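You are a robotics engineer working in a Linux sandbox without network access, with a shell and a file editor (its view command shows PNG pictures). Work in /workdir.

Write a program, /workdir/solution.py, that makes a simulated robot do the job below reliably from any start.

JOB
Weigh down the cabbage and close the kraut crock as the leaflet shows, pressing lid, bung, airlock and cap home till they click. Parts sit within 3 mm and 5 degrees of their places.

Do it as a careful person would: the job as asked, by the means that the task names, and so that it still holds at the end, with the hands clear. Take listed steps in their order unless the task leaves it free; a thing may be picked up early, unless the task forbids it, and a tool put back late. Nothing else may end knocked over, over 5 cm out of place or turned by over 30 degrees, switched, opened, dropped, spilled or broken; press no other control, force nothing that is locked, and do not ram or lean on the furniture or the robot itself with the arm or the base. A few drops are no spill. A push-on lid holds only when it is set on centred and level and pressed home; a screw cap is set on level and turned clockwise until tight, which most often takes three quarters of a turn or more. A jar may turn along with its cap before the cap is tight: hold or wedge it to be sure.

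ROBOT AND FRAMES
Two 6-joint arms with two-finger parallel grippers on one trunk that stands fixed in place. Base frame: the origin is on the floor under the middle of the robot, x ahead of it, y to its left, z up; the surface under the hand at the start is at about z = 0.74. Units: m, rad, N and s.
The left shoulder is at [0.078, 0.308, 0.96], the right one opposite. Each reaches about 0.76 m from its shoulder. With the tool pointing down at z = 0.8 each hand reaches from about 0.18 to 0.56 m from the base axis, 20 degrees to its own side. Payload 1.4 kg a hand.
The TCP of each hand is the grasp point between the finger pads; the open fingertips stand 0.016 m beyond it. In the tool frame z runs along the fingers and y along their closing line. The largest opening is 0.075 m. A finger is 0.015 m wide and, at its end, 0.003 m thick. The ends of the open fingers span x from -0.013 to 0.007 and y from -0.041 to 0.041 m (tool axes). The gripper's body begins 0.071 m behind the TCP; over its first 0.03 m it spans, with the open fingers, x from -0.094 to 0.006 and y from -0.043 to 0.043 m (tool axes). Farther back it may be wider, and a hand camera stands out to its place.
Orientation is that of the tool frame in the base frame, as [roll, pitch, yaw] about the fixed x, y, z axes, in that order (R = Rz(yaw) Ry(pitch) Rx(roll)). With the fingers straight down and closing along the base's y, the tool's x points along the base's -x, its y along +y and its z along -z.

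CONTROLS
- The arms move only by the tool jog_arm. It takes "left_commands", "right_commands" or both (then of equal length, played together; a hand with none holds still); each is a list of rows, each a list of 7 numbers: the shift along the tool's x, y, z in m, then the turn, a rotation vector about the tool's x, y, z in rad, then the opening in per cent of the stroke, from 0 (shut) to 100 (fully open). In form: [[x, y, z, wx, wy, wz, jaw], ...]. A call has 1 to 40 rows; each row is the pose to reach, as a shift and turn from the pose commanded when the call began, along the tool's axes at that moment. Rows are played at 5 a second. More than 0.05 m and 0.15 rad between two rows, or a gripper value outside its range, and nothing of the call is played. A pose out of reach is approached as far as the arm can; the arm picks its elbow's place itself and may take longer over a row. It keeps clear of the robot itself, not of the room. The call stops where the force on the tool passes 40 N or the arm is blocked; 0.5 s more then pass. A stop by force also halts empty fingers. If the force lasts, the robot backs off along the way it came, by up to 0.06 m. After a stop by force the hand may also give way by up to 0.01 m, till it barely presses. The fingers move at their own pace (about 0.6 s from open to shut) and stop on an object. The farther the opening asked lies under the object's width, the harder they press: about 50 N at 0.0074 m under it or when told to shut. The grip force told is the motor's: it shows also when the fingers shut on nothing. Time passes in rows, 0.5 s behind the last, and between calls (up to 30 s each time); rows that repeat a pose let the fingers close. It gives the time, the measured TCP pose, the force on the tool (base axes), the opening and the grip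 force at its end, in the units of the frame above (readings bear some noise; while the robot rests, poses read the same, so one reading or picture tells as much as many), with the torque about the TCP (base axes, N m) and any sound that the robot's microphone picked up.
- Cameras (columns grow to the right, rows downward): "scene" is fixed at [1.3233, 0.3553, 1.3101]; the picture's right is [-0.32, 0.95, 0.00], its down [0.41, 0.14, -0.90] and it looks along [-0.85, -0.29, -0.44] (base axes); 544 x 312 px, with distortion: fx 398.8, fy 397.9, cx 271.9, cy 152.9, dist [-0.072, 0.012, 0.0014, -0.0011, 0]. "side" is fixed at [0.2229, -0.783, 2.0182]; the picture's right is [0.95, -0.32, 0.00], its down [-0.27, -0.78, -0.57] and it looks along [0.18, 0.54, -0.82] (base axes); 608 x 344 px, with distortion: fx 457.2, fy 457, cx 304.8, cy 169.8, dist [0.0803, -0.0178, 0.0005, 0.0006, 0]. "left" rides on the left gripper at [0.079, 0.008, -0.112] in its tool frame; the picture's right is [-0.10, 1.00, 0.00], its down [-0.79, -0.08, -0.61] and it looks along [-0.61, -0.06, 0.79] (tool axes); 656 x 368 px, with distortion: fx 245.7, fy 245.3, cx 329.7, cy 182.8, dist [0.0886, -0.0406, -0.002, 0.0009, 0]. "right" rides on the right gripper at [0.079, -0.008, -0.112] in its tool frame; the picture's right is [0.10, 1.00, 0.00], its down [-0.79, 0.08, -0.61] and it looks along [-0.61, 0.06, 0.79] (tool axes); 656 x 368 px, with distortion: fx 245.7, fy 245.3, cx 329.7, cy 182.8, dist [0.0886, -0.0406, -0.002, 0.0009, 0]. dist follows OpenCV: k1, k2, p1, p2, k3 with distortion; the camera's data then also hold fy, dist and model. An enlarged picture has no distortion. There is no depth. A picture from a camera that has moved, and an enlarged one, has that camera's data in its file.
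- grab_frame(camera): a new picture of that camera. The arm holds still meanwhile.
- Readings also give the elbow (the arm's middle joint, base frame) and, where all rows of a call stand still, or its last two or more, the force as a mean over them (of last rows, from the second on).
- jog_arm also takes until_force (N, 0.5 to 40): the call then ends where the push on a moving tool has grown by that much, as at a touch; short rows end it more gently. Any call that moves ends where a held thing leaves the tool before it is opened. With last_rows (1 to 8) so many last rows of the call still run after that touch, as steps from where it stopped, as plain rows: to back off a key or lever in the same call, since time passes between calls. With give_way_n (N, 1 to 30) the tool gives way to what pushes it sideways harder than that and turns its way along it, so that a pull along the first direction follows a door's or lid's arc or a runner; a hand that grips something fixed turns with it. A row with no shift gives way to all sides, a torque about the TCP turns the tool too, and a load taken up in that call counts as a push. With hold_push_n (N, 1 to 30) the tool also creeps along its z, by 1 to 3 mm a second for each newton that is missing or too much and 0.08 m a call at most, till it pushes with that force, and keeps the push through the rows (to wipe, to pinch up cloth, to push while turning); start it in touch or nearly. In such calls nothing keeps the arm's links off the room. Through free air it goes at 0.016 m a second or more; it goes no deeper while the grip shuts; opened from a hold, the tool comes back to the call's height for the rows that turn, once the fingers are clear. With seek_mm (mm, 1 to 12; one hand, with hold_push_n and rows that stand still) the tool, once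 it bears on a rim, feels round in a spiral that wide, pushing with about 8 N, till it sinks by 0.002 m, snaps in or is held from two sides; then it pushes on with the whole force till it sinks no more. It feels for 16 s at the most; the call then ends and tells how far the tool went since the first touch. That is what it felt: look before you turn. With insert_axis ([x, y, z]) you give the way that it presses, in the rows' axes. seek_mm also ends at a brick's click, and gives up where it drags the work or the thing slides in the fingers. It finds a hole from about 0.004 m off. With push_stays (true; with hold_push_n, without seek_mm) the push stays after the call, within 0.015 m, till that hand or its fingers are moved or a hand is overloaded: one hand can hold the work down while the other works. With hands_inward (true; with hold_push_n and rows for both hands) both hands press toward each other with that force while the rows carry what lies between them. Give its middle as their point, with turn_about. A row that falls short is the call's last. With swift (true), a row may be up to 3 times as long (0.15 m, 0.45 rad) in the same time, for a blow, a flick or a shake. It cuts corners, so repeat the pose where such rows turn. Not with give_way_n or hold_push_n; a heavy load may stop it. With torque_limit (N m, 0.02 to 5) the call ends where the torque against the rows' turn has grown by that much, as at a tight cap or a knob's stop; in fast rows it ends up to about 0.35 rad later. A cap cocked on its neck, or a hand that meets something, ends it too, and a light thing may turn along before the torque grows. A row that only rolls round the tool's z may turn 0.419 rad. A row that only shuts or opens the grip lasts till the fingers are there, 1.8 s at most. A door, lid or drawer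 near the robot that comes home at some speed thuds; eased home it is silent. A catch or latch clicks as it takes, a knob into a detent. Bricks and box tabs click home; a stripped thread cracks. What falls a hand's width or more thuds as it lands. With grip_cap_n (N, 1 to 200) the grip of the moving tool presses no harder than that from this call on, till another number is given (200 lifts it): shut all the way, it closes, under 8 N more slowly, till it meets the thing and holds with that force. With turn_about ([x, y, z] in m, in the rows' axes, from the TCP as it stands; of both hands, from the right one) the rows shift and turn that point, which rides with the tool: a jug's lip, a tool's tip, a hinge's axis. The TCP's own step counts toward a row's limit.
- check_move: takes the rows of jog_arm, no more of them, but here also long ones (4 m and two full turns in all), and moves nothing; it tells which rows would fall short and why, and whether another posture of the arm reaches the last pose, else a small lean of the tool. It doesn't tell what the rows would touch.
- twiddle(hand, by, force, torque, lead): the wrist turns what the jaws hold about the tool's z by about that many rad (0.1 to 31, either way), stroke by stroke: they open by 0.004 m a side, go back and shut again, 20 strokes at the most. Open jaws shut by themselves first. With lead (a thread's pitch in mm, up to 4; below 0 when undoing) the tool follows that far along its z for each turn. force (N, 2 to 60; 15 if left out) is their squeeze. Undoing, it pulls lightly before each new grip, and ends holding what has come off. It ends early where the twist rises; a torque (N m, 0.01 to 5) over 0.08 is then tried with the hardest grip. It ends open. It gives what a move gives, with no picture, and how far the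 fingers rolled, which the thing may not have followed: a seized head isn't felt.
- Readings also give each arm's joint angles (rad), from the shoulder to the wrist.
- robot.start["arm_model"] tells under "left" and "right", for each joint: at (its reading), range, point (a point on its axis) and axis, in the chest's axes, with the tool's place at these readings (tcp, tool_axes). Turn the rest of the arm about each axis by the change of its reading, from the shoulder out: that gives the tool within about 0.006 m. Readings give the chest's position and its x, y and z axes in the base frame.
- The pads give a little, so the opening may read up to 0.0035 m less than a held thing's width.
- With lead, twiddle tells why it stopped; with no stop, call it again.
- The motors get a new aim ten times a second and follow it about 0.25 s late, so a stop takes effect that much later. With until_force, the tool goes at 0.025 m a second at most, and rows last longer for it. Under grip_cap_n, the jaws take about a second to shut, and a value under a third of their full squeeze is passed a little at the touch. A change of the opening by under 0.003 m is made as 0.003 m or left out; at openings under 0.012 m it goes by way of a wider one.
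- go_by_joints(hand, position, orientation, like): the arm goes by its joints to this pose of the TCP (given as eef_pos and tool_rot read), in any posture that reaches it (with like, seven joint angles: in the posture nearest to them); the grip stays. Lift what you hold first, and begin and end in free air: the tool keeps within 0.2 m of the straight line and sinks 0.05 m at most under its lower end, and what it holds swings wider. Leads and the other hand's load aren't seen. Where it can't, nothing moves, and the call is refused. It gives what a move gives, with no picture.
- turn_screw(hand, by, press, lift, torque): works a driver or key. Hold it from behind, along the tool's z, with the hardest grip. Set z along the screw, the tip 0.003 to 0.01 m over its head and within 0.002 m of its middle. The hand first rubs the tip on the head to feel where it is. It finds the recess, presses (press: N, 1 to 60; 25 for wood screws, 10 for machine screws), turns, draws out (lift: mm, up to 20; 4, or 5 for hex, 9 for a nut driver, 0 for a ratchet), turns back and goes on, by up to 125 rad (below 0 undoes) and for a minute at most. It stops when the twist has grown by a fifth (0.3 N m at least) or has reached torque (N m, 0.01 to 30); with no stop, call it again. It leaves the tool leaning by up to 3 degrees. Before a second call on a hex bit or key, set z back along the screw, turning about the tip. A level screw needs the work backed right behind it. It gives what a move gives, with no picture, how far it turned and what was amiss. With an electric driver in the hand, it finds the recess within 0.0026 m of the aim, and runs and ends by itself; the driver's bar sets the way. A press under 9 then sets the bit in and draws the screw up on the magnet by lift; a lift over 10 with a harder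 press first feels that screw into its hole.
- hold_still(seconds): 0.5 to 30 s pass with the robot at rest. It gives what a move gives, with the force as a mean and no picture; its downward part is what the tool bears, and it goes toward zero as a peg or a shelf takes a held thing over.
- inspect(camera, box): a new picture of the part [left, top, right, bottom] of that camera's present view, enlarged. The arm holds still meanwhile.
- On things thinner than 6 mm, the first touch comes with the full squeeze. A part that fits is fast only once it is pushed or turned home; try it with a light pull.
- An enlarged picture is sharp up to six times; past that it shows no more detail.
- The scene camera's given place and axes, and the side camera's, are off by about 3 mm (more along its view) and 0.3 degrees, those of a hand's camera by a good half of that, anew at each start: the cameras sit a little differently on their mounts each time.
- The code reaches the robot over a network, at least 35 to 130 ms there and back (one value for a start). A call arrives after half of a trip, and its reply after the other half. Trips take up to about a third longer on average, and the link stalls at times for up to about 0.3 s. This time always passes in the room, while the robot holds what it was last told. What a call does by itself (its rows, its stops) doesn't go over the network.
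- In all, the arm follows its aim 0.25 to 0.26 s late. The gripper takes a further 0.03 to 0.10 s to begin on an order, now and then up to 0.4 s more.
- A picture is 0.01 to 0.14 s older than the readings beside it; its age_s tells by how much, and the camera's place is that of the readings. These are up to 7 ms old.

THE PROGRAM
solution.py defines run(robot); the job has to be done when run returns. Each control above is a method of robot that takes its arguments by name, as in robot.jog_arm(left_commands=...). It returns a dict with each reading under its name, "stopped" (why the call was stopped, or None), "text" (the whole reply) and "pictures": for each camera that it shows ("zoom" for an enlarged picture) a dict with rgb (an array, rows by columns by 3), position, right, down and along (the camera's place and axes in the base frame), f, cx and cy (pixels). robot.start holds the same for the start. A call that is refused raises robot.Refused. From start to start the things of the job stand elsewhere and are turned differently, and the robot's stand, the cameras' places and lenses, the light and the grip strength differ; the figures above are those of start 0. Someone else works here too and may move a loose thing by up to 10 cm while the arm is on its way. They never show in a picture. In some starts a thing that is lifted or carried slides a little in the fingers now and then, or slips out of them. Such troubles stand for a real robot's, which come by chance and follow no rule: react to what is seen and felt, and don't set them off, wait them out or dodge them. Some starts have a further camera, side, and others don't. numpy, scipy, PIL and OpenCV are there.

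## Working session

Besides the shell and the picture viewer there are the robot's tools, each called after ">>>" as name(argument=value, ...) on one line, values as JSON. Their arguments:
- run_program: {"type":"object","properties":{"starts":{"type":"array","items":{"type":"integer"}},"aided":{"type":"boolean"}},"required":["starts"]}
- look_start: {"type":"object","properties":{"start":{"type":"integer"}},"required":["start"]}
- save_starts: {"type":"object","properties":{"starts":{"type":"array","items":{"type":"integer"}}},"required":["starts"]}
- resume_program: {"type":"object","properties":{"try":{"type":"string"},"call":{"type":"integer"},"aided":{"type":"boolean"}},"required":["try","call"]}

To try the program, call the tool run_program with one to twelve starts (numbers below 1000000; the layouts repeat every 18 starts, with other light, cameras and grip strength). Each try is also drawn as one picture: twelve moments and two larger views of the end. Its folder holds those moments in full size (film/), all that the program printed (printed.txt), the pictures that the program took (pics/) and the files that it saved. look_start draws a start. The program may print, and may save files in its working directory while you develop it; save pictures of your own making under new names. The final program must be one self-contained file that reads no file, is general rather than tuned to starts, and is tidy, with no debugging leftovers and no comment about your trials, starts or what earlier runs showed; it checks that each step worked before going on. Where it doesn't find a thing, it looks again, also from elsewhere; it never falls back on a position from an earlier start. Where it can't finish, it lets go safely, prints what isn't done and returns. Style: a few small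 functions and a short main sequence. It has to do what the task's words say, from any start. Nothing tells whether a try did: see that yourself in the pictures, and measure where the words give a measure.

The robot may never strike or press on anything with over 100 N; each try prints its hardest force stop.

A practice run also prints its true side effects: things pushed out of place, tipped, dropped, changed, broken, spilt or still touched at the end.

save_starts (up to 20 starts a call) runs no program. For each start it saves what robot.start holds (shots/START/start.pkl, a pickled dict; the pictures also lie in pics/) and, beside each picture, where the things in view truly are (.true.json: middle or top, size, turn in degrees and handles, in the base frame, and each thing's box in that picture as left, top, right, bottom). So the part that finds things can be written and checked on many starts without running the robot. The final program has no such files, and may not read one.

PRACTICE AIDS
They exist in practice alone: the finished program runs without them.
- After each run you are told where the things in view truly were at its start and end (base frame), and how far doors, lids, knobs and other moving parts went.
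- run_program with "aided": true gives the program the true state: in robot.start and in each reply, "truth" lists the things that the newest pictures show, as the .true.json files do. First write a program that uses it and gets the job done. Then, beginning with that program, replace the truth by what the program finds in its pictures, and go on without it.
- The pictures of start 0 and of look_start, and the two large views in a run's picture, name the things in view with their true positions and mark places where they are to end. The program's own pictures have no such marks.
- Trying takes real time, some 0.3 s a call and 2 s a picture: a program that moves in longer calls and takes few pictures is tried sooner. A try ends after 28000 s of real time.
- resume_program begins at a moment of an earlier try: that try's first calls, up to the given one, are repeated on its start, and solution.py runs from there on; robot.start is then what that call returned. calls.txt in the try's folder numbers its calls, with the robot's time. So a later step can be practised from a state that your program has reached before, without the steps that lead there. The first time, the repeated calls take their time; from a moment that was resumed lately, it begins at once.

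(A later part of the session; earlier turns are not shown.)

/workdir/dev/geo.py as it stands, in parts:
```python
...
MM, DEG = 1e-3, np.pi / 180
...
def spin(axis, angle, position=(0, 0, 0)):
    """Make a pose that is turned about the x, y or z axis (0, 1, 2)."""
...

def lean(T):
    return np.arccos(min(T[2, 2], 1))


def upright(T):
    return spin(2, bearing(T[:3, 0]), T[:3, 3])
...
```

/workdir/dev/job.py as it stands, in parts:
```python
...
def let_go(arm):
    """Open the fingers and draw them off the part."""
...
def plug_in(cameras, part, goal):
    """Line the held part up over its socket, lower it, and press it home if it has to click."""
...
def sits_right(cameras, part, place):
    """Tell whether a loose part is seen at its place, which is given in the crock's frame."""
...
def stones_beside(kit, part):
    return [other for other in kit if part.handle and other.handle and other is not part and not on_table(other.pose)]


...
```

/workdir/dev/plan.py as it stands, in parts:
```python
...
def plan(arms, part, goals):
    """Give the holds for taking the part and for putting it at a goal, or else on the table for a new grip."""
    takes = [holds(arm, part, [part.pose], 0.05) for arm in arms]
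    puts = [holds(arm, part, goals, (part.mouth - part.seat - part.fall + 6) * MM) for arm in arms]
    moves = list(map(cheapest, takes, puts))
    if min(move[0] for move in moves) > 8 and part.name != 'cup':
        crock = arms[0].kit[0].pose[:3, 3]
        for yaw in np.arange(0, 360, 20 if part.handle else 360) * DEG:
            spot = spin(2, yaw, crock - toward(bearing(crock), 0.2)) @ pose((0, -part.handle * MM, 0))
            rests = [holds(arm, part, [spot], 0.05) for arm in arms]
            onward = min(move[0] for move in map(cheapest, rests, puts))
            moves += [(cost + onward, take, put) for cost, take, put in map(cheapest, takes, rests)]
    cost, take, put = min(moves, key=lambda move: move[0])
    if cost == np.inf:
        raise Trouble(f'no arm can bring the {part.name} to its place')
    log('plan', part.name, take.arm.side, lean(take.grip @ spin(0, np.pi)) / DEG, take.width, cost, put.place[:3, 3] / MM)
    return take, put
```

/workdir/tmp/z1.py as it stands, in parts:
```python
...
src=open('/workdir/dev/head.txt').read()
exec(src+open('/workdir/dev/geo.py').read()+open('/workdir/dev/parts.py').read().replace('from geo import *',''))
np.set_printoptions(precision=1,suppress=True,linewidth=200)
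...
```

>>> run_program(starts=[80,81,82,83,84,85,87,89,92,93,95,96])

```text
start 80: the program ran to its end; ended at 562 s after 370 calls; force stops 0; side effects: none; picture: runs/031_start80/film.png
truly, at the start (base frame, m): kraut crock middle [0.532, -0.029, 0.82], turned -108.0 degrees; brine plate middle [0.675, 0.215, 0.762], turned -90.0 degrees; stone weight middle [0.52, 0.301, 0.761], turned 0.0 degrees; stone weight middle [0.52, 0.191, 0.761], turned 0.0 degrees; airlock bell middle [0.539, -0.387, 0.767], turned -90.0 degrees; crock lid middle [0.668, -0.311, 0.762], turned -90.0 degrees; bung middle [0.538, -0.247, 0.758], turned -90.0 degrees; airlock cup middle [0.528, -0.317, 0.783], turned -90.0 degrees; dust cap middle [0.584, -0.442, 0.752], turned -90.0 degrees; crock weights tray middle [0.605, 0.255, 0.747], turned -90.0 degrees
truly, at the end (base frame, m): kraut crock middle [0.532, -0.029, 0.82], turned -108.0 degrees; brine plate middle [0.532, -0.03, 0.863], turned -114.0 degrees; stone weight middle [0.503, -0.02, 0.866], turned 72.0 degrees; stone weight middle [0.561, -0.039, 0.866], turned -108.0 degrees; airlock bell middle [0.532, -0.028, 0.968], turned -45.0 degrees; crock lid middle [0.532, -0.029, 0.909], turned -39.0 degrees; bung middle [0.532, -0.029, 0.927], turned -68.0 degrees; airlock cup middle [0.532, -0.029, 0.958], turned -57.0 degrees; dust cap middle [0.532, -0.029, 0.994], turned -46.0 degrees; folded blue t-shirt middle [0.599, 0.676, 0.789], turned 90.0 degrees; folded blue t-shirt middle [0.583, 0.675, 0.769], turned 91.0 degrees
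Looking again, as the right arm stopped in row 5 (right hand): the held thing left the tool; the commanded pose is now the measured one.
The crock is weighed down and closed.

start 81: the program ran to its end; ended at 634 s after 421 calls; force stops 0; side effects: none; picture: runs/031_start81/film.png
truly, at the start (base frame, m): kraut crock middle [0.537, 0.055, 0.82], turned -137.0 degrees; brine plate middle [0.675, 0.315, 0.762], turned -90.0 degrees; stone weight middle [0.52, 0.401, 0.761], turned 0.0 degrees; stone weight middle [0.52, 0.291, 0.761], turned 0.0 degrees; airlock bell middle [0.538, -0.306, 0.767], turned -89.0 degrees; crock lid middle [0.667, -0.229, 0.762], turned -89.0 degrees; bung middle [0.536, -0.166, 0.758], turned -89.0 degrees; airlock cup middle [0.527, -0.236, 0.783], turned -89.0 degrees; dust cap middle [0.584, -0.36, 0.752], turned -89.0 degrees; crock weights tray middle [0.605, 0.355, 0.747], turned -90.0 degrees
truly, at the end (base frame, m): kraut crock middle [0.537, 0.055, 0.82], turned -137.0 degrees; brine plate middle [0.536, 0.054, 0.863], turned -118.0 degrees; stone weight middle [0.558, 0.033, 0.866], turned -136.0 degrees; stone weight middle [0.517, 0.077, 0.866], turned 43.0 degrees; airlock bell middle [0.538, 0.055, 0.968], turned -47.0 degrees; crock lid middle [0.537, 0.055, 0.909], turned -29.0 degrees; bung middle [0.537, 0.055, 0.927], turned -67.0 degrees; airlock cup middle [0.537, 0.055, 0.958], turned -71.0 degrees; dust cap middle [0.538, 0.055, 0.994], turned -44.0 degrees
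The crock is weighed down and closed.

start 82: the program ran to its end; ended at 533 s after 342 calls; force stops 0; side effects: none; picture: runs/031_start82/film.png
truly, at the start (base frame, m): kraut crock middle [0.531, 0.061, 0.82], turned 57.0 degrees; brine plate middle [0.675, 0.315, 0.762], turned -90.0 degrees; stone weight middle [0.52, 0.401, 0.761], turned 0.0 degrees; stone weight middle [0.52, 0.291, 0.761], turned 0.0 degrees; airlock bell middle [0.547, -0.288, 0.767], turned -162.0 degrees; crock lid middle [0.651, -0.218, 0.762], turned -86.0 degrees; bung middle [0.517, -0.161, 0.758], turned -86.0 degrees; airlock cup middle [0.511, -0.232, 0.783], turned -86.0 degrees; dust cap middle [0.574, -0.353, 0.752], turned -86.0 degrees; crock weights tray middle [0.605, 0.355, 0.747], turned -90.0 degrees
truly, at the end (base frame, m): kraut crock middle [0.532, 0.061, 0.82], turned 57.0 degrees; brine plate middle [0.532, 0.062, 0.863], turned -120.0 degrees; stone weight middle [0.556, 0.045, 0.866], turned -123.0 degrees; stone weight middle [0.506, 0.079, 0.866], turned 55.0 degrees; airlock bell middle [0.532, 0.062, 0.968], turned -125.0 degrees; crock lid middle [0.532, 0.061, 0.909], turned -76.0 degrees; bung middle [0.532, 0.061, 0.927], turned -66.0 degrees; airlock cup middle [0.532, 0.062, 0.958], turned -59.0 degrees; dust cap middle [0.532, 0.062, 0.994], turned -42.0 degrees; airlock parts tray middle [0.588, -0.252, 0.751], turned -86.0 degrees
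The crock is weighed down and closed.

start 83: the program ran to its end; ended at 559 s after 371 calls; force stops 0; side effects: none; picture: runs/031_start83/film.png
truly, at the start (base frame, m): kraut crock middle [0.588, 0.078, 0.82], turned -38.0 degrees; brine plate middle [0.675, 0.315, 0.762], turned -90.0 degrees; stone weight middle [0.52, 0.401, 0.761], turned 0.0 degrees; stone weight middle [0.52, 0.291, 0.761], turned 0.0 degrees; airlock bell middle [0.54, -0.3, 0.767], turned -90.0 degrees; crock lid middle [0.67, -0.225, 0.762], turned -90.0 degrees; bung middle [0.54, -0.16, 0.758], turned -90.0 degrees; airlock cup middle [0.53, -0.23, 0.783], turned -90.0 degrees; dust cap middle [0.585, -0.355, 0.752], turned -90.0 degrees; crock weights tray middle [0.605, 0.355, 0.747], turned -90.0 degrees
truly, at the end (base frame, m): kraut crock middle [0.588, 0.078, 0.82], turned -38.0 degrees; brine plate middle [0.59, 0.078, 0.863], turned -115.0 degrees; stone weight middle [0.569, 0.053, 0.866], turned 142.0 degrees; stone weight middle [0.606, 0.103, 0.866], turned -38.0 degrees; airlock bell middle [0.589, 0.078, 0.968], turned -52.0 degrees; crock lid middle [0.588, 0.078, 0.909], turned -10.0 degrees; bung middle [0.588, 0.078, 0.927], turned -69.0 degrees; airlock cup middle [0.588, 0.078, 0.958], turned -62.0 degrees; dust cap middle [0.589, 0.078, 0.994], turned -21.0 degrees
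The crock is weighed down and closed.

start 84: the program ran to its end; ended at 534 s after 340 calls; force stops 0; side effects: none; picture: runs/031_start84/film.png
truly, at the start (base frame, m): kraut crock middle [0.523, -0.034, 0.82], turned -112.0 degrees; brine plate middle [0.675, 0.265, 0.762], turned -90.0 degrees; stone weight middle [0.52, 0.351, 0.761], turned 0.0 degrees; stone weight middle [0.52, 0.241, 0.761], turned 0.0 degrees; airlock bell middle [0.54, -0.35, 0.767], turned -90.0 degrees; crock lid middle [0.67, -0.275, 0.762], turned -90.0 degrees; bung middle [0.54, -0.21, 0.758], turned -90.0 degrees; airlock cup middle [0.53, -0.28, 0.783], turned -90.0 degrees; dust cap middle [0.585, -0.405, 0.752], turned -90.0 degrees; crock weights tray middle [0.605, 0.305, 0.747], turned -90.0 degrees
truly, at the end (base frame, m): kraut crock middle [0.523, -0.034, 0.82], turned -112.0 degrees; brine plate middle [0.523, -0.034, 0.863], turned -122.0 degrees; stone weight middle [0.55, -0.045, 0.866], turned -113.0 degrees; stone weight middle [0.495, -0.022, 0.866], turned 67.0 degrees; airlock bell middle [0.523, -0.034, 0.968], turned -53.0 degrees; crock lid middle [0.523, -0.034, 0.909], turned -42.0 degrees; bung middle [0.523, -0.034, 0.927], turned -71.0 degrees; airlock cup middle [0.523, -0.034, 0.958], turned -61.0 degrees; dust cap middle [0.523, -0.034, 0.994], turned -49.0 degrees; crock weights tray middle [0.605, 0.305, 0.747], turned -90.0 degrees
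The crock is weighed down and closed.

start 85: the program ran to its end; ended at 629 s after 419 calls; force stops 0; side effects: none; picture: runs/031_start85/film.png
truly, at the start (base frame, m): kraut crock middle [0.554, 0.035, 0.82], turned -164.0 degrees; brine plate middle [0.675, 0.265, 0.762], turned -90.0 degrees; stone weight middle [0.52, 0.351, 0.761], turned 0.0 degrees; stone weight middle [0.52, 0.241, 0.761], turned 0.0 degrees; airlock bell middle [0.54, -0.35, 0.767], turned -90.0 degrees; crock lid middle [0.668, -0.25, 0.762], turned 104.0 degrees; bung middle [0.54, -0.21, 0.758], turned -90.0 degrees; airlock cup middle [0.53, -0.28, 0.783], turned -90.0 degrees; dust cap middle [0.585, -0.405, 0.752], turned -90.0 degrees; crock weights tray middle [0.605, 0.305, 0.747], turned -90.0 degrees
truly, at the end (base frame, m): kraut crock middle [0.554, 0.035, 0.82], turned -164.0 degrees; brine plate middle [0.555, 0.035, 0.863], turned -125.0 degrees; stone weight middle [0.546, 0.065, 0.866], turned 17.0 degrees; stone weight middle [0.563, 0.005, 0.866], turned -163.0 degrees; airlock bell middle [0.554, 0.035, 0.968], turned -49.0 degrees; crock lid middle [0.554, 0.035, 0.909], turned 154.0 degrees; bung middle [0.554, 0.035, 0.927], turned -66.0 degrees; airlock cup middle [0.554, 0.035, 0.958], turned -61.0 degrees; dust cap middle [0.554, 0.035, 0.994], turned -44.0 degrees
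Looking again, as the plate is not where it should be.
The crock is weighed down and closed.

start 87: the program ran to its end; ended at 598 s after 389 calls; force stops 0; side effects: none; picture: runs/031_start87/film.png
truly, at the start (base frame, m): kraut crock middle [0.561, 0.084, 0.82], turned 57.0 degrees; brine plate middle [0.675, 0.315, 0.762], turned -90.0 degrees; stone weight middle [0.52, 0.401, 0.761], turned 0.0 degrees; stone weight middle [0.52, 0.291, 0.761], turned 0.0 degrees; airlock bell middle [0.535, -0.324, 0.767], turned -123.0 degrees; crock lid middle [0.67, -0.225, 0.762], turned -90.0 degrees; bung middle [0.54, -0.16, 0.758], turned -90.0 degrees; airlock cup middle [0.53, -0.23, 0.783], turned -90.0 degrees; dust cap middle [0.585, -0.355, 0.752], turned -90.0 degrees; crock weights tray middle [0.605, 0.355, 0.747], turned -90.0 degrees
truly, at the end (base frame, m): kraut crock middle [0.561, 0.084, 0.82], turned 57.0 degrees; brine plate middle [0.562, 0.083, 0.863], turned -115.0 degrees; stone weight middle [0.586, 0.068, 0.866], turned -121.0 degrees; stone weight middle [0.534, 0.099, 0.866], turned 58.0 degrees; airlock bell middle [0.562, 0.085, 0.968], turned -78.0 degrees; crock lid middle [0.561, 0.084, 0.909], turned -81.0 degrees; bung middle [0.561, 0.084, 0.927], turned -67.0 degrees; airlock cup middle [0.562, 0.084, 0.958], turned -62.0 degrees; dust cap middle [0.562, 0.084, 0.994], turned -17.0 degrees
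Looking again, as the lid is not where it should be.
The crock is weighed down and closed.

start 89: the program ran to its end; ended at 555 s after 389 calls; force stops 0; side effects: none; picture: runs/031_start89/film.png
truly, at the start (base frame, m): kraut crock middle [0.554, -0.057, 0.82], turned 103.0 degrees; brine plate middle [0.629, 0.173, 0.762], turned -89.0 degrees; stone weight middle [0.474, 0.257, 0.761], turned 1.0 degrees; stone weight middle [0.475, 0.147, 0.761], turned 1.0 degrees; airlock bell middle [0.536, -0.387, 0.767], turned 144.0 degrees; crock lid middle [0.639, -0.311, 0.762], turned -88.0 degrees; bung middle [0.506, -0.251, 0.758], turned -88.0 degrees; airlock cup middle [0.499, -0.321, 0.783], turned -88.0 degrees; dust cap middle [0.559, -0.444, 0.752], turned -88.0 degrees; crock weights tray middle [0.559, 0.212, 0.747], turned -89.0 degrees
truly, at the end (base frame, m): kraut crock middle [0.554, -0.057, 0.82], turned 103.0 degrees; brine plate middle [0.555, -0.057, 0.863], turned -113.0 degrees; stone weight middle [0.584, -0.05, 0.866], turned -76.0 degrees; stone weight middle [0.524, -0.064, 0.866], turned 103.0 degrees; airlock bell middle [0.555, -0.056, 0.968], turned -176.0 degrees; crock lid middle [0.554, -0.057, 0.909], turned -39.0 degrees; bung middle [0.554, -0.057, 0.927], turned -68.0 degrees; airlock cup middle [0.554, -0.056, 0.958], turned -57.0 degrees; dust cap middle [0.555, -0.056, 0.994], turned -44.0 degrees; folded blue t-shirt middle [0.599, 0.676, 0.789], turned 90.0 degrees; airlock parts tray middle [0.575, -0.343, 0.751], turned -88.0 degrees; folded blue t-shirt middle [0.583, 0.675, 0.769], turned 91.0 degrees; crock weights tray middle [0.559, 0.212, 0.747], turned -89.0 degrees
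The crock is weighed down and closed.

start 92: the program ran to its end; ended at 505 s after 323 calls; force stops 0; side effects: none; picture: runs/031_start92/film.png
truly, at the start (base frame, m): kraut crock middle [0.556, 0.025, 0.82], turned 87.0 degrees; brine plate middle [0.675, 0.315, 0.762], turned -90.0 degrees; stone weight middle [0.52, 0.401, 0.761], turned 0.0 degrees; stone weight middle [0.52, 0.291, 0.761], turned 0.0 degrees; airlock bell middle [0.54, -0.3, 0.767], turned -90.0 degrees; crock lid middle [0.67, -0.225, 0.762], turned -90.0 degrees; bung middle [0.54, -0.16, 0.758], turned -90.0 degrees; airlock cup middle [0.53, -0.23, 0.783], turned -90.0 degrees; dust cap middle [0.585, -0.355, 0.752], turned -90.0 degrees; crock weights tray middle [0.605, 0.355, 0.747], turned -90.0 degrees
truly, at the end (base frame, m): kraut crock middle [0.556, 0.025, 0.82], turned 87.0 degrees; brine plate middle [0.556, 0.024, 0.863], turned -121.0 degrees; stone weight middle [0.586, 0.023, 0.866], turned -93.0 degrees; stone weight middle [0.526, 0.026, 0.866], turned 88.0 degrees; airlock bell middle [0.556, 0.025, 0.968], turned -55.0 degrees; crock lid middle [0.556, 0.025, 0.909], turned -82.0 degrees; bung middle [0.556, 0.025, 0.927], turned -72.0 degrees; airlock cup middle [0.556, 0.025, 0.958], turned -66.0 degrees; dust cap middle [0.556, 0.025, 0.994], turned -48.0 degrees
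The crock is weighed down and closed.

start 93: the program ran to its end; ended at 599 s after 371 calls; force stops 0; side effects: none; picture: runs/031_start93/film.png
truly, at the start (base frame, m): kraut crock middle [0.54, 0.022, 0.82], turned 37.0 degrees; brine plate middle [0.675, 0.265, 0.762], turned -90.0 degrees; stone weight middle [0.52, 0.351, 0.761], turned 0.0 degrees; stone weight middle [0.52, 0.241, 0.761], turned 0.0 degrees; airlock bell middle [0.54, -0.35, 0.767], turned -90.0 degrees; crock lid middle [0.669, -0.255, 0.762], turned 81.0 degrees; bung middle [0.54, -0.21, 0.758], turned -90.0 degrees; airlock cup middle [0.53, -0.28, 0.783], turned -90.0 degrees; dust cap middle [0.585, -0.405, 0.752], turned -90.0 degrees; crock weights tray middle [0.605, 0.305, 0.747], turned -90.0 degrees
truly, at the end (base frame, m): kraut crock middle [0.541, 0.022, 0.82], turned 37.0 degrees; brine plate middle [0.541, 0.022, 0.863], turned -124.0 degrees; stone weight middle [0.522, 0.047, 0.866], turned 37.0 degrees; stone weight middle [0.558, -0.002, 0.866], turned -144.0 degrees; airlock bell middle [0.541, 0.021, 0.968], turned -50.0 degrees; crock lid middle [0.541, 0.022, 0.909], turned 131.0 degrees; bung middle [0.541, 0.022, 0.927], turned -70.0 degrees; airlock cup middle [0.541, 0.022, 0.958], turned -59.0 degrees; dust cap middle [0.541, 0.022, 0.994], turned -44.0 degrees
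Looking again, as the plate is not where it should be.
The crock is weighed down and closed.

start 95: the program ran to its end; ended at 587 s after 385 calls; force stops 0; side effects: none; picture: runs/031_start95/film.png
truly, at the start (base frame, m): kraut crock middle [0.542, -0.011, 0.82], turned 180.0 degrees; brine plate middle [0.584, 0.215, 0.762], turned -95.0 degrees; stone weight middle [0.437, 0.315, 0.761], turned -5.0 degrees; stone weight middle [0.427, 0.205, 0.761], turned -5.0 degrees; airlock bell middle [0.49, -0.35, 0.767], turned -90.0 degrees; crock lid middle [0.62, -0.275, 0.762], turned -90.0 degrees; bung middle [0.49, -0.21, 0.758], turned -90.0 degrees; airlock cup middle [0.48, -0.28, 0.783], turned -90.0 degrees; dust cap middle [0.535, -0.405, 0.752], turned -90.0 degrees; crock weights tray middle [0.518, 0.261, 0.747], turned -95.0 degrees
truly, at the end (base frame, m): kraut crock middle [0.542, -0.011, 0.82], turned 180.0 degrees; brine plate middle [0.542, -0.012, 0.863], turned -118.0 degrees; stone weight middle [0.541, -0.041, 0.866], turned 179.0 degrees; stone weight middle [0.54, 0.02, 0.866], turned 0.0 degrees; airlock bell middle [0.541, -0.012, 0.968], turned -50.0 degrees; crock lid middle [0.542, -0.011, 0.909], turned -41.0 degrees; bung middle [0.542, -0.011, 0.927], turned -73.0 degrees; airlock cup middle [0.542, -0.011, 0.958], turned -68.0 degrees; dust cap middle [0.543, -0.011, 0.994], turned -46.0 degrees; crock weights tray middle [0.518, 0.261, 0.747], turned -95.0 degrees; airlock parts tray middle [0.555, -0.305, 0.751], turned -90.0 degrees
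Looking again, as the left arm stopped in row 5 (left hand): the held thing left the tool; the commanded pose is now the measured one.
The crock is weighed down and closed.

start 96: the program ran to its end; ended at 610 s after 402 calls; force stops 0; side effects: none; picture: runs/031_start96/film.png
truly, at the start (base frame, m): kraut crock middle [0.555, 0.009, 0.82], turned -99.0 degrees; brine plate middle [0.625, 0.265, 0.762], turned -90.0 degrees; stone weight middle [0.47, 0.351, 0.761], turned 0.0 degrees; stone weight middle [0.47, 0.241, 0.761], turned 0.0 degrees; airlock bell middle [0.49, -0.35, 0.767], turned -90.0 degrees; crock lid middle [0.62, -0.275, 0.762], turned -90.0 degrees; bung middle [0.49, -0.21, 0.758], turned -90.0 degrees; airlock cup middle [0.48, -0.28, 0.783], turned -90.0 degrees; dust cap middle [0.535, -0.405, 0.752], turned -90.0 degrees; crock weights tray middle [0.555, 0.305, 0.747], turned -90.0 degrees
truly, at the end (base frame, m): kraut crock middle [0.555, 0.009, 0.82], turned -99.0 degrees; brine plate middle [0.556, 0.01, 0.863], turned -118.0 degrees; stone weight middle [0.585, 0.004, 0.866], turned -100.0 degrees; stone weight middle [0.525, 0.014, 0.866], turned 81.0 degrees; airlock bell middle [0.556, 0.01, 0.968], turned -48.0 degrees; crock lid middle [0.555, 0.009, 0.909], turned -40.0 degrees; bung middle [0.555, 0.009, 0.927], turned -71.0 degrees; airlock cup middle [0.555, 0.009, 0.958], turned -62.0 degrees; dust cap middle [0.555, 0.009, 0.994], turned -46.0 degrees; airlock parts tray middle [0.555, -0.305, 0.751], turned -90.0 degrees; crock weights tray middle [0.555, 0.305, 0.747], turned -90.0 degrees; folded blue t-shirt middle [0.549, 0.726, 0.789], turned 90.0 degrees
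Looking again, as the stone is not where it should be.
The crock is weighed down and closed.
```

```bash
cd /workdir && for s in 85 87 93 96; do echo == $s; grep -B2 -A9 TROUBLE runs/031_start$s/log.txt | grep -E 'sight|TROUBLE|survey|plan' | cut -c1-150; grep survey runs/031_start$s/log.txt | head -1 | cut -c1-150;  done; for d in runs/031*; do echo -n "${d##*t}: looks $(grep -c '] survey' $d/log.txt) plans $(grep -c '] plan' $d/log.txt) | "; grep 'placed stone' $d/log.txt | sed 's/.*stone \[//; s/\] \[/ /; s/\]//' | awk '{printf "%.1f/%.1f ", sqrt($1*$1+$2*$2), $6}'; echo; done
```

```text
== 85
[42] sight plate [ 2.2 -1.3 -0.7] [ 0.3 -0.   0.2] 0.848 0.025
[44] sight plate [ 9.  -2.4  1.7] [-0.1 -0.   0.3] 0.052 0.412
[44] TROUBLE the plate is not where it should be
[54] survey plate 0.80 [671.3 353.5 743.4] stone 0.75 [526.4 321.3 741.4] stone 0.71 [524.6 210.4 741.4]
[56] survey plate 0.80 [671.3 353.5 743.4] stone 0.75 [526.4 321.3 741.4] stone 0.71 [524.6 210.4 741.4] lid 0.70 [ 666.7 -255.7  743.9] bung 0.71 [ 5
[56] plan plate left 45.0 0.016 5.6 [559.   33.7 845. ]
[59] sight plate [ 0.7  2.7 -0.6] [ 0.3  0.  -0.2] 0.824 0.042
[61] sight plate [-0.5  0.2 -0.5] [ 0.3 -0.  -0.4] 0.808 0.058
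[37] survey plate 0.87 [677.2 264.5 743.4] stone 0.75 [526.7 321.6 741.1] stone 0.74 [525.  210.6 741.4]
== 87
[163] sight lid [-1.2 -0.7  0.8] [-0.4 -0.1 -0.7] 0.833 0.024
[165] sight lid [ 3.2 -6.4  1.3] [-0.1 -0.1 -0.2] 0.118 0.113
[165] TROUBLE the lid is not where it should be
[175] survey
[177] survey lid 0.66 [ 690.7 -211.3  744. ] bung 0.81 [ 538.9 -175.   743.5] cup 0.65 [ 529.9 -244.8  743.3] bell 0.86 [ 534.7 -339.2  743.4] cap 0.7
[177] plan lid right 55.0 0.042 6.2 [558.7  70.1 891.2]
[180] sight lid [ 1.6  1.1 -1.4] [-0.1 -0.2 -0.1] 0.857 0.035
[182] sight lid [-1.   0.5 -0.1] [-0.1 -0.2 -0.2] 0.881 0.041
[37] survey plate 0.88 [668.1 304.5 743.7] stone 0.70 [516.7 250.5 741.9] stone 0.66 [519.1 361.5 740.7]
== 93
[42] sight plate [ 2.8 -1.2 -0.2] [ 0.5 -0.1  0.5] 0.838 0.123
[44] sight plate [11.2  5.7  2.2] [ 0.  -0.3 -0.2] 0.092 0.380
[44] TROUBLE the plate is not where it should be
[54] survey plate 0.87 [683.8 352.4 743.2] stone 0.77 [520.3 333.2 740.7] stone 0.77 [518.7 222.1 741.3]
[56] survey plate 0.87 [683.8 352.4 743.2] stone 0.77 [520.3 333.2 740.7] stone 0.77 [518.7 222.1 741.3] lid 0.74 [ 668.5 -248.2  742.7] bung 0.83 [ 5
[56] plan plate left 45.0 0.016 5.6 [542.1  31.6 845. ]
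[59] sight plate [1.4 2.5 0.2] [ 0.6 -0.   0. ] 0.857 0.202
[61] sight plate [-0.5  0.2 -0. ] [ 0.7 -0.1  0.8] 0.855 0.233
[37] survey plate 0.85 [670.8 277.9 743.2] stone 0.78 [518.8 222.1 741.6] stone 0.74 [520.1 333.2 741.2]
== 96
[110] sight stone [2.2 4.  1. ] [ 0.  -0.2 -0.7] 0.692 0.065
[112] sight stone [ 0.5 19.5  3.8] [ 0.2 -0.1  4.7] 0.150 0.200
[112] TROUBLE the stone is not where it should be
[121] survey stone 0.68 [474.1 325.2 740.3] stone 0.55 [405.8  69.9 741.9]
[123] survey stone 0.68 [474.1 325.2 740.3] stone 0.55 [405.8  69.9 741.9] lid 0.68 [ 619.8 -274.7  741.5] bung 0.46 [ 477.8 -216.2  743.9] cup 0.65 [
[125] survey stone 0.68 [474.1 325.2 740.3] stone 0.55 [405.8  69.9 741.9] lid 0.68 [ 619.8 -274.7  741.5] bung 0.46 [ 477.8 -216.2  743.9] cup 0.65 [
[127] survey stone 0.68 [474.1 325.2 740.3] stone 0.55 [405.8  69.9 741.9] lid 0.68 [ 619.8 -274.7  741.5] bung 0.46 [ 477.8 -216.2  743.9] cup 0.65 [
[129] survey stone 0.68 [474.1 325.2 740.3] stone 0.55 [405.8  69.9 741.9] lid 0.68 [ 619.8 -274.7  741.5] bung 0.78 [ 489.2 -209.5  743.1] cup 0.65 [
[129] plan stone left 50.0 0.040 8.0 [559.7   9.4 849.5]
[37] survey plate 0.76 [624.9 271.3 743.3] stone 0.72 [474.5 214.7 740. ] stone 0.69 [473.9 326.1 740.5]
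80: looks 4 plans 10 | 1.1/0.6 0.2/-0.9 0.6/-0.5 
81: looks 11 plans 8 | 0.8/-0.5 0.1/0.2 0.6/-0.5 
82: looks 2 plans 8 | 1.1/-2.0 0.3/0.0 0.9/-1.7 
83: looks 2 plans 10 | 0.6/-0.5 0.8/-0.3 0.6/-0.1 
84: looks 11 plans 8 | 0.9/0.8 0.8/0.3 0.5/0.1 
85: looks 4 plans 10 | 0.8/0.1 0.7/-0.0 1.6/0.5 
87: looks 4 plans 10 | 1.8/-0.9 0.3/0.3 1.4/-0.3 
89: looks 2 plans 10 | 0.6/0.1 1.3/-0.8 0.2/-0.3 
92: looks 2 plans 8 | 1.2/0.7 0.5/0.2 1.1/0.6 
93: looks 4 plans 10 | 1.7/-0.1 1.2/0.0 0.1/0.4 
95: looks 4 plans 10 | 1.4/0.1 0.9/0.5 1.4/1.4 
96: looks 7 plans 10 | 0.6/-0.6 0.9/-0.5 0.1/-1.1 
```

View /workdir/runs/031_start93/film.png

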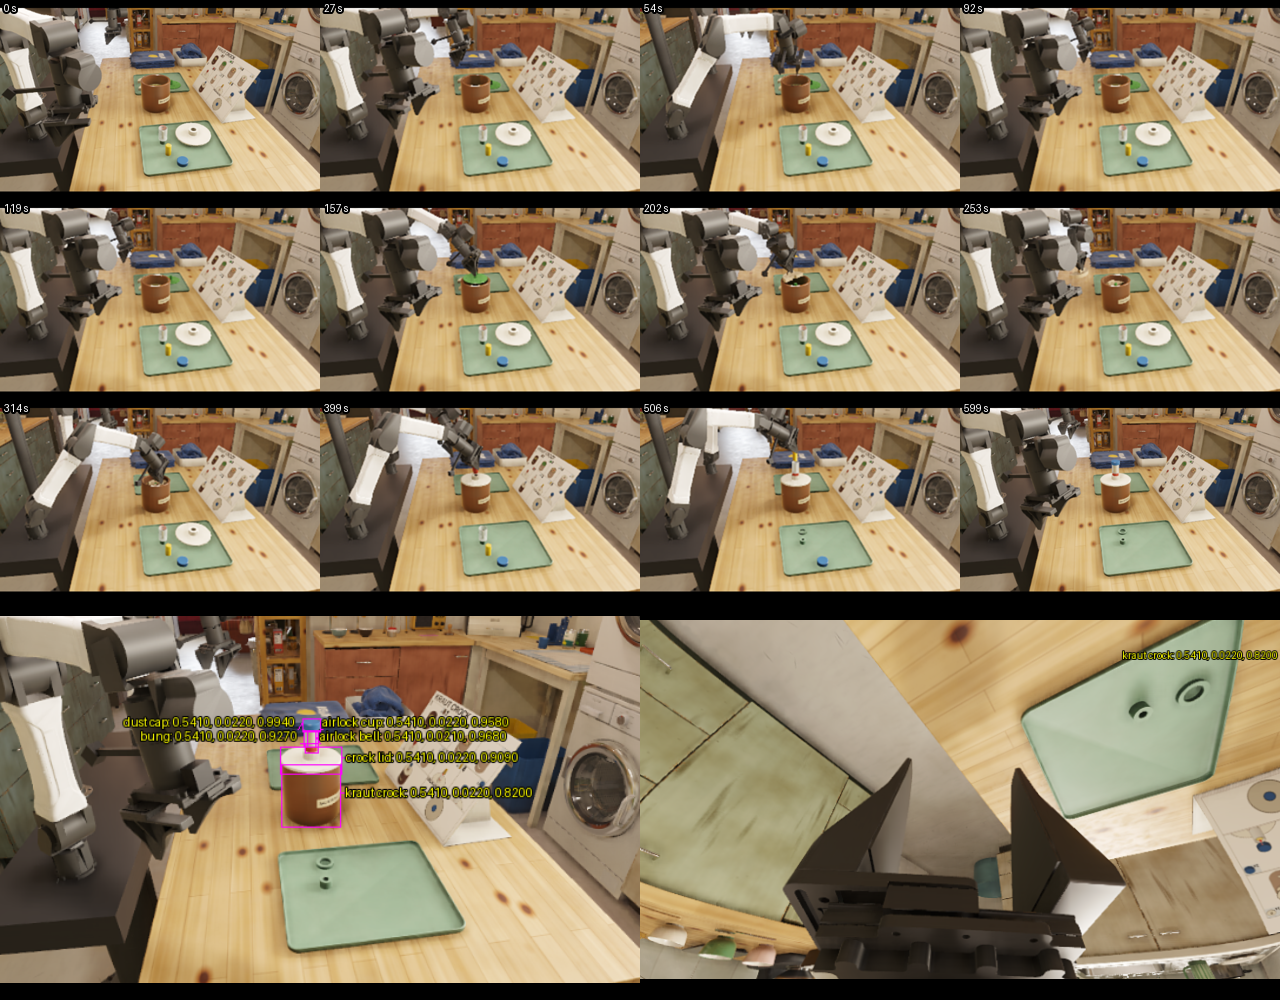

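```bash
cd /workdir && python3 build.py final && python3 - <<'E'
import ast,re,builtins,symtable
s=open('solution.py').read(); t=ast.parse(s)
names=[n.id for n in ast.walk(t) if isinstance(n,ast.Name) and isinstance(n.ctx,ast.Load)]+[n.attr for n in ast.walk(t) if isinstance(n,ast.Attribute)]
for n in ast.walk(t):
    if isinstance(n,(ast.FunctionDef,ast.ClassDef)) and n.name not in names and not n.name.startswith('__'): print('unused def',n.name)
    if isinstance(n,(ast.Import,ast.ImportFrom)):
        for a in n.names:
            if (a.asname or a.name) not in names: print('unused import',a.name)
    if isinstance(n,ast.FunctionDef):
        st={x.id for x in ast.walk(n) if isinstance(x,ast.Name) and isinstance(x.ctx,ast.Store)}|{a.arg for a in n.args.args}
        ld={x.id for x in ast.walk(n) if isinstance(x,ast.Name) and isinstance(x.ctx,ast.Load)}
        if st-ld-{'_','self'}: print(n.name,'unused',st-ld-{'_','self'})
        if n.end_lineno-n.lineno>28: print('long',n.name,n.end_lineno-n.lineno)
top=symtable.symtable(s,'s','exec'); G={x.get_name() for x in top.get_symbols() if x.is_assigned() or x.is_imported() or x.is_namespace()}
def walk(tb):
    for x in tb.get_symbols():
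        if x.is_global() and x.get_name() not in G and not hasattr(builtins,x.get_name()): print('undefined',tb.get_name(),x.get_name())
    for c in tb.get_children(): walk(c)
walk(top)
print(re.findall(r'open\(|pickle|workdir|truth|#dev|\bstart\d',s))
E
sed -n '/^# -* taking/,$p' solution.py
```

```text
1125 lines
unused def lean
long relate 32
unused def run
undefined top self
[]
# ---------------------------------------------------------------- taking

def squeezed(arm, part):
    """The part's shape, narrowed if the fingers squash it."""
    scale = min((arm.gap + 1.5 * MM) / (part.width * MM), 1) if arm.load and part.radius < 30 else 1
    return part.shape.at(np.diag([1, scale, 1, 1]))


def sight(arm, part, guess, doubt, reach):
    """Measure a part's pose with the hand's camera. Give the pose and the view."""
    view = arm.look(around(guess, part.radius + reach / MM, -reach / MM, part.top + reach / MM))
    view.blockers += [other.solid for other in arm.others(part)]
    T, quality = measure(squeezed(arm, part), guess, view, doubt, reach)
    if rating(part, T, quality, view) < 0.35:
        raise Trouble(f'the {part.name} is not where it should be')
    return T, view


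def pick_up(part, hold):
    """Look at the part closely, grip it and lift it."""
    arm, views = hold.arm, []
    part.pose = hold.place
    arm.jaw = min(100, (hold.width + 0.024) / 0.075 * 100)
    rise = (part.top - part.tips + 12) * MM
    for back in (0.07, 0):
        above = raised(part.pose @ hold.grip, rise) @ pose((0, 0, -back))
        arm.travel(above) if back else arm.follow([above])
        T, view = sight(arm, part, part.pose, spread(8, 2, 0.5, 5), 0.012)
        views.append(view)
        T, _ = refine(part.shape, T, views, part.pose, spread(8, 2, 0.5, 5))
        part.pose = upright(T) if part.handle else pose(T[:3, 3], part.pose[:3, :3])
    arm.follow([raised(part.pose @ hold.grip, rise)])
    arm.settle(part.pose @ hold.grip)
    arm.set_jaw(0, grip_cap_n=45 if part.radius > 30 else 28)
    if not 0.7 * hold.width < arm.gap < hold.width + 0.003:
        raise Trouble(f'the {part.name} was not gripped')
    arm.load, arm.grip = part, inv(part.pose) @ arm.pose
    if on_table(part.pose):
        part.origin = part.pose
    arm.follow([raised(arm.pose, 0.05)], step=0.015)
    arm.grip = inv(sight(arm, part, arm.held, spread(2, 2, 3), 0.006)[0]) @ arm.pose


def lower(arm, place):
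    """Lower the held part toward the place in short stages. If something bears it up, give the height left."""
    lag = 0
    for height in np.arange((arm.held - place)[2, 3] - 0.003, 0.001, -0.004):
        arm.follow([raised(place, height) @ arm.grip], step=0.01, onward=lag > 0.0015)
        lag = (arm.held - place)[2, 3] - height
        if lag > 0.0045:
            return height + lag
    return 0


def let_go(arm):
    """Open the fingers and draw them off the part."""
    part = arm.load
    part.pose = raised(upright(arm.held), -part.fall * MM * (not on_table(arm.held)))
    arm.set_jaw(arm.gap + 0.009)
    arm.load = None
    if part.pose[2, 3] < TABLE + 0.14:
        arm.follow([arm.within_reach(raised(arm.pose, 0.06))], step=0.015)
    else:
        arm.follow([raised(arm.pose, 0.004), raised(arm.pose, 0.01) @ pose((0, 0, -0.06))], step=0.015)


def set_aside(arm, place):
    """Stand the held part on a place on the table."""
    arm.travel(raised(place, 0.03) @ arm.grip)
    lower(arm, raised(place, -0.006))
    arm.follow([arm.pose], onward=True)
    let_go(arm)


# ---------------------------------------------------------------- fitting

def relate(cameras, part, guess):
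    """Measure the part against its socket in each camera's picture. Give the part's pose.

    The crock and all that is in it are moved to where the first camera sees the socket."""
    arm, crock, views = cameras[0], cameras[0].kit[0], []
    level = (guess - crock.pose)[2, 3]
    socket, corners = part.socket.at(pose(-level * UP)), part.socket.edges[:, 0] / MM
    corners = corners[(norm(corners[:, :2], axis=1) < part.radius + 25) & (corners[:, 2] > part.mouth - 75)]
    for camera in cameras:
        outline = around(guess, part.radius + 10, -5, part.top + 5)
        view = camera.look(np.vstack([outline, carry(crock.pose, corners * MM)]))
        if camera is not arm:
            view.blockers += [(fingers(arm.gap) + BODY).at(arm.pose)]
        past, expected = copy(view), raised(crock.pose, level)
        past.blockers = view.blockers + [part.shape.at(guess)]
        found, quality = measure(socket, expected, past, spread(8, 3, 1), 0.015)
        if quality < 0.3:
            continue
        if camera is arm:
            move_stack(arm.kit, (found - expected)[:3, 3])
            guess = guess if arm.load else part.pose
        else:
            view.T = pose((expected - found)[:3, 3]) @ view.T
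        view.blockers += [other.solid for other in arm.others(part) if other.fitted]
        views.append(view)
    if not views:
        raise Trouble('the crock is not where it was')
    T, _ = measure(squeezed(arm, part), guess, views[0], spread(3, 3, 3), 0.006)
    T, quality = refine(squeezed(arm, part), T, views, guess, spread(3, 3, 3))
    behind_wall = arm.load and level < 0.14
    if quality < 0.3 and not behind_wall:
        raise Trouble(f'the {part.name} is not where it should be')
    return T if quality >= 0.3 else guess


def align(cameras, part, goal, within):
    """Bring the held part to within so many mm of the goal, which is given in the crock's frame."""
    arm, crock = cameras[0], cameras[0].kit[0]
    for step in range(10):
        arm.grip = inv(relate(cameras, part, arm.held)) @ arm.pose
        miss = inv(crock.pose @ goal) @ arm.held
        shift, turn = miss[:3, 3] / MM * (1, 1, 0.5), turn_of(miss) / DEG * (1, 1, bool(part.handle))
        if max(norm(shift) / within, norm(turn)) < 1 + 0.3 * max(step - 4, 0):
            return
        aim = crock.pose @ goal @ arm.grip
        if arm.margin(aim) < 0 or clearance(carry(aim, hand_points(arm.gap)), arm.others(part)) < -0.002:
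            raise Trouble(f'the {part.name} has shifted in the fingers')
        arm.settle(aim, within)
    raise Trouble(f'the {part.name} could not be lined up')


def lay_in(arm, part, goal):
    """Lower the plate or a stone into the crock. A stone keeps toward the wall till it is beside the other."""
    crock, aside = arm.kit[0], goal @ pose((0, 1.8 * MM * bool(part.handle), 0))
    for above, below, within in ((0.056, 0.023, 1.6), (0.023, 0.002, 1.2)):
        for _ in range(3):
            align([arm], part, raised(aside, above), within)
            if not lower(arm, raised(crock.pose @ aside, below)):
                break
        else:
            raise Trouble(f'the {part.name} caught on something')
    align([arm], part, raised(goal, 0.002), 1.0)


def plug_in(cameras, part, goal):
    """Line the held part up over its socket, lower it, and press it home if it has to click."""
    arm, crock = cameras[0], cameras[0].kit[0]
    depth = (part.mouth - part.seat - part.fall) * MM
    for attempt in range(4):
        align(cameras, part, raised(goal, depth + 0.004), 1.0)
        place, arm.clicked = crock.pose @ goal, False
        left = lower(arm, place)
        if part.clicks and left < depth - 0.002:
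            arm.follow([place @ arm.grip], onward=True)
            arm.press(32 + 3 * min(attempt, 1))
            if arm.clicked:
                return
        elif not part.clicks and left < 0.01:
            return align(cameras, part, raised(goal, 0.002), 1.0)
        arm.follow([raised(place, depth + 0.011) @ arm.grip], step=0.01)
    raise Trouble(f'the {part.name} did not go home')


def sits_right(cameras, part, place):
    """Tell whether a loose part is seen at its place, which is given in the crock's frame."""
    part.pose = relate(cameras, part, part.pose)
    miss = inv(cameras[0].kit[0].pose @ place) @ part.pose
    shift, turn = miss[:3, 3] / MM * (1, 1, 0.5), turn_of(miss) / DEG * (1, 1, bool(part.handle))
    return norm(shift) < (3 if part.fall else 2.2) and norm(turn) < 2.8


def stones_beside(kit, part):
    return [other for other in kit if part.handle and other.handle and other is not part and not on_table(other.pose)]


def places_for(kit, part):
    """The poses at which the part may be let go. The stones' straight edges run along the crock's label."""
    place = raised(kit[0].pose, (part.seat + part.fall) * MM)
    places = [place @ spin(2, turn) @ pose((0, 0.4 * MM, 0)) for turn in (0, np.pi)] if part.handle else [place]
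    return [T for T in places if all(T[:3, 0] @ other.pose[:3, 0] < 0 for other in stones_beside(kit, part))]


def fit(arm, other, part, goal):
    """Put the held part in, let go of it, and see that it is right. Above the crock, the other hand watches."""
    crock, place, cameras = arm.kit[0], raised(goal, -part.fall * MM), [arm]
    arm.travel(raised(crock.pose @ place, (part.mouth - part.seat + 8) * MM) @ arm.grip)
    point = carry(crock.pose, (0.13 if part.seat < 150 else part.mouth * MM) * UP)
    if part.seat < 150:
        lay_in(arm, part, goal)
        let_go(arm)
        arm.face(point, arm.bearing_to(point), 65 * DEG, 0.22)
    else:
        if other.face(point, arm.bearing_to(point) - np.sign(other.base[1]) * 85 * DEG, 25 * DEG, 0.28):
            cameras.append(other)
        plug_in(cameras, part, goal)
        let_go(arm)
    for laid, place in [(part, place)] + [(stone, spin(2, np.pi) @ place) for stone in stones_beside(arm.kit, part)]:
        laid.fitted = laid.clicks or sits_right(cameras, laid, place)
        if laid.fitted:
            laid.pose = crock.pose @ place


def withdraw(arm, keep=False):
    """Put back what the hand still holds, unless it is to keep it, and take it clear."""
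    if not arm.holds():
        arm.load = None
        arm.set_jaw(arm.gap + 0.012)
    if arm.clearance(arm.pose) < 0.03:
        arm.follow([arm.within_reach(raised(arm.pose, 0.04))], step=0.015)
    if arm.load and not keep:
        set_aside(arm, arm.load.origin)
    arm.park()


def recover(arms, part):
    """Draw back, and find the crock and the loose parts anew. The cup can't stand by itself, so it stays held."""
    for arm in sorted(arms, key=Arm.holds):
        withdraw(arm, keep=part.name == 'cup')
    track_crock(arms)
    if not any(arm.load for arm in arms):
        survey(arms, [part for part in arms[0].kit if part.pose is None or not part.fitted and on_table(part.pose)])


def assemble(arms):
    """Bring each part to its place, by way of the table if it needs a new grip. After a mishap, try again."""
    kit, mishap = arms[0].kit, False
    while part := next((part for part in kit if not part.fitted), None):
        part.tries += 1
        if part.tries > 8:
            raise Trouble(f'the {part.name} would not go to its place')
        try:
            if mishap:
                recover(arms, part)
            mishap = False
            if not any(arm.load for arm in arms):
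                take, put = plan(arms, part, places_for(kit, part))
                arm, other = sorted(arms, key=lambda arm: arm is not take.arm)
                goal = inv(kit[0].pose) @ put.place
                other.park()
                pick_up(part, take)
            if on_table(put.place):
                set_aside(arm, put.place)
            else:
                fit(arm, other, part, goal)
        except Trouble as trouble:
            print(f'Looking again, as {trouble}.')
            mishap = True


# ---------------------------------------------------------------- the job

def get_bearings(arms):
    """Find the crock, learn the arms' errors on it, and find its label and the parts."""
    kit, crock = arms[0].kit, arms[0].kit[0]
    crock.pose, view = find_crock(arms)
    views = [view]
    for arm in arms:
        arm.errors = np.zeros(9)
        find_fingers(arm)
    for arm, other in (arms, arms[::-1]):
        other.park()
        views += calibrate(arm, crock)
    arms[1].park()
    crock.pose = crock.pose @ spin(2, label_yaw(crock, views))
    survey(arms, kit[1:])


def run(robot):
    kit = make_kit()
    arms = [Arm(robot, side, kit) for side in ('left', 'right')]
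    try:
        try:
            get_bearings(arms)
        except Trouble as trouble:
            print(f'Looking again, as {trouble}.')
            get_bearings(arms)
        assemble(arms)
        print('The crock is weighed down and closed.')
    except (Trouble, robot.Refused) as trouble:
        print(f'Stopped, as {trouble}. Not fitted:', ', '.join(part.name for part in kit if not part.fitted))
    for arm in sorted(arms, key=Arm.holds):
        try:
            withdraw(arm)
        except (Trouble, robot.Refused) as trouble:
            print(f'The {arm.side} hand is not clear, as {trouble}.')
```

```bash
cd /workdir && python3 - <<'E'
def sub(f,a,b):
    s=open(f).read(); assert s.count(a)==1,(f,a,s.count(a)); open(f,'w').write(s.replace(a,b))
sub('dev/geo.py',"""def lean(T):
    return np.arccos(min(T[2, 2], 1))


""","")
sub('dev/plan.py',"lean(take.grip @ spin(0, np.pi)) / DEG","np.arccos(-take.grip[2, 2]) / DEG")
sub('dev/job.py',"""        plug_in(cameras, part, goal)
        let_go(arm)
""","""        plug_in(cameras, part, goal)
        part.fitted = part.clicks
        let_go(arm)
""")
sub('dev/job.py',"""    for laid, place in [(part, place)] + [(stone, spin(2, np.pi) @ place) for stone in stones_beside(arm.kit, part)]:
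        laid.fitted = laid.clicks or sits_right(cameras, laid, place)
        if laid.fitted:
            laid.pose = crock.pose @ place
""","""    for laid, home in [(part, place)] + [(stone, spin(2, np.pi) @ place) for stone in stones_beside(arm.kit, part)]:
        laid.fitted = laid.clicks or sits_right(cameras, laid, home)
        if laid.fitted:
            laid.pose = crock.pose @ home
""")
sub('dev/job.py',"""def stones_beside(kit, part):
""","""def stones_beside(kit, part):
    \"\"\"For a stone, the other stone if that lies in the crock.\"\"\"
""")
E
python3 build.py final && cp solution.py final_a.py && awk 'length>120{print FNR": "length}' solution.py; grep -n '#' solution.py | grep -v '# ---' | cut -c1-130; python3 -c "print([n%18 for n in (1008,2017,3010,4003,5018,6010,7011,8013,9017,10019,11004,12014)])"
```

```text
1123 lines
300:    tint: tuple           # log(red / green) and log(blue / green)
301:    columns: list         # inner radius, outer radius and height of the room that it takes
302:    width: float = 0      # between the fingers
303:    tips: float = 0       # height of the fingertips when it is gripped
304:    mouth: float = 0      # height in the crock at which it starts to enter its place
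305:    seat: float = 0       # height in the crock at which it is home
306:    socket: Shape = None  # what it is lined up with, in the crock's frame
308:    handle: float = 0     # how far to the side of its middle it is gripped
310:    origin: object = None  # where it last stood on the table
414:COMPLIANCE = np.array([0.004, 0.004, 0.0057, 0.095, 0.095, 0.095])      # rad for each N m
484:        self.errors = np.zeros(9)                  # of the six joints and of the base's place
785:    grip: np.ndarray      # the tool's pose in the part's frame
[0, 1, 4, 7, 14, 16, 9, 3, 17, 11, 6, 8]
```

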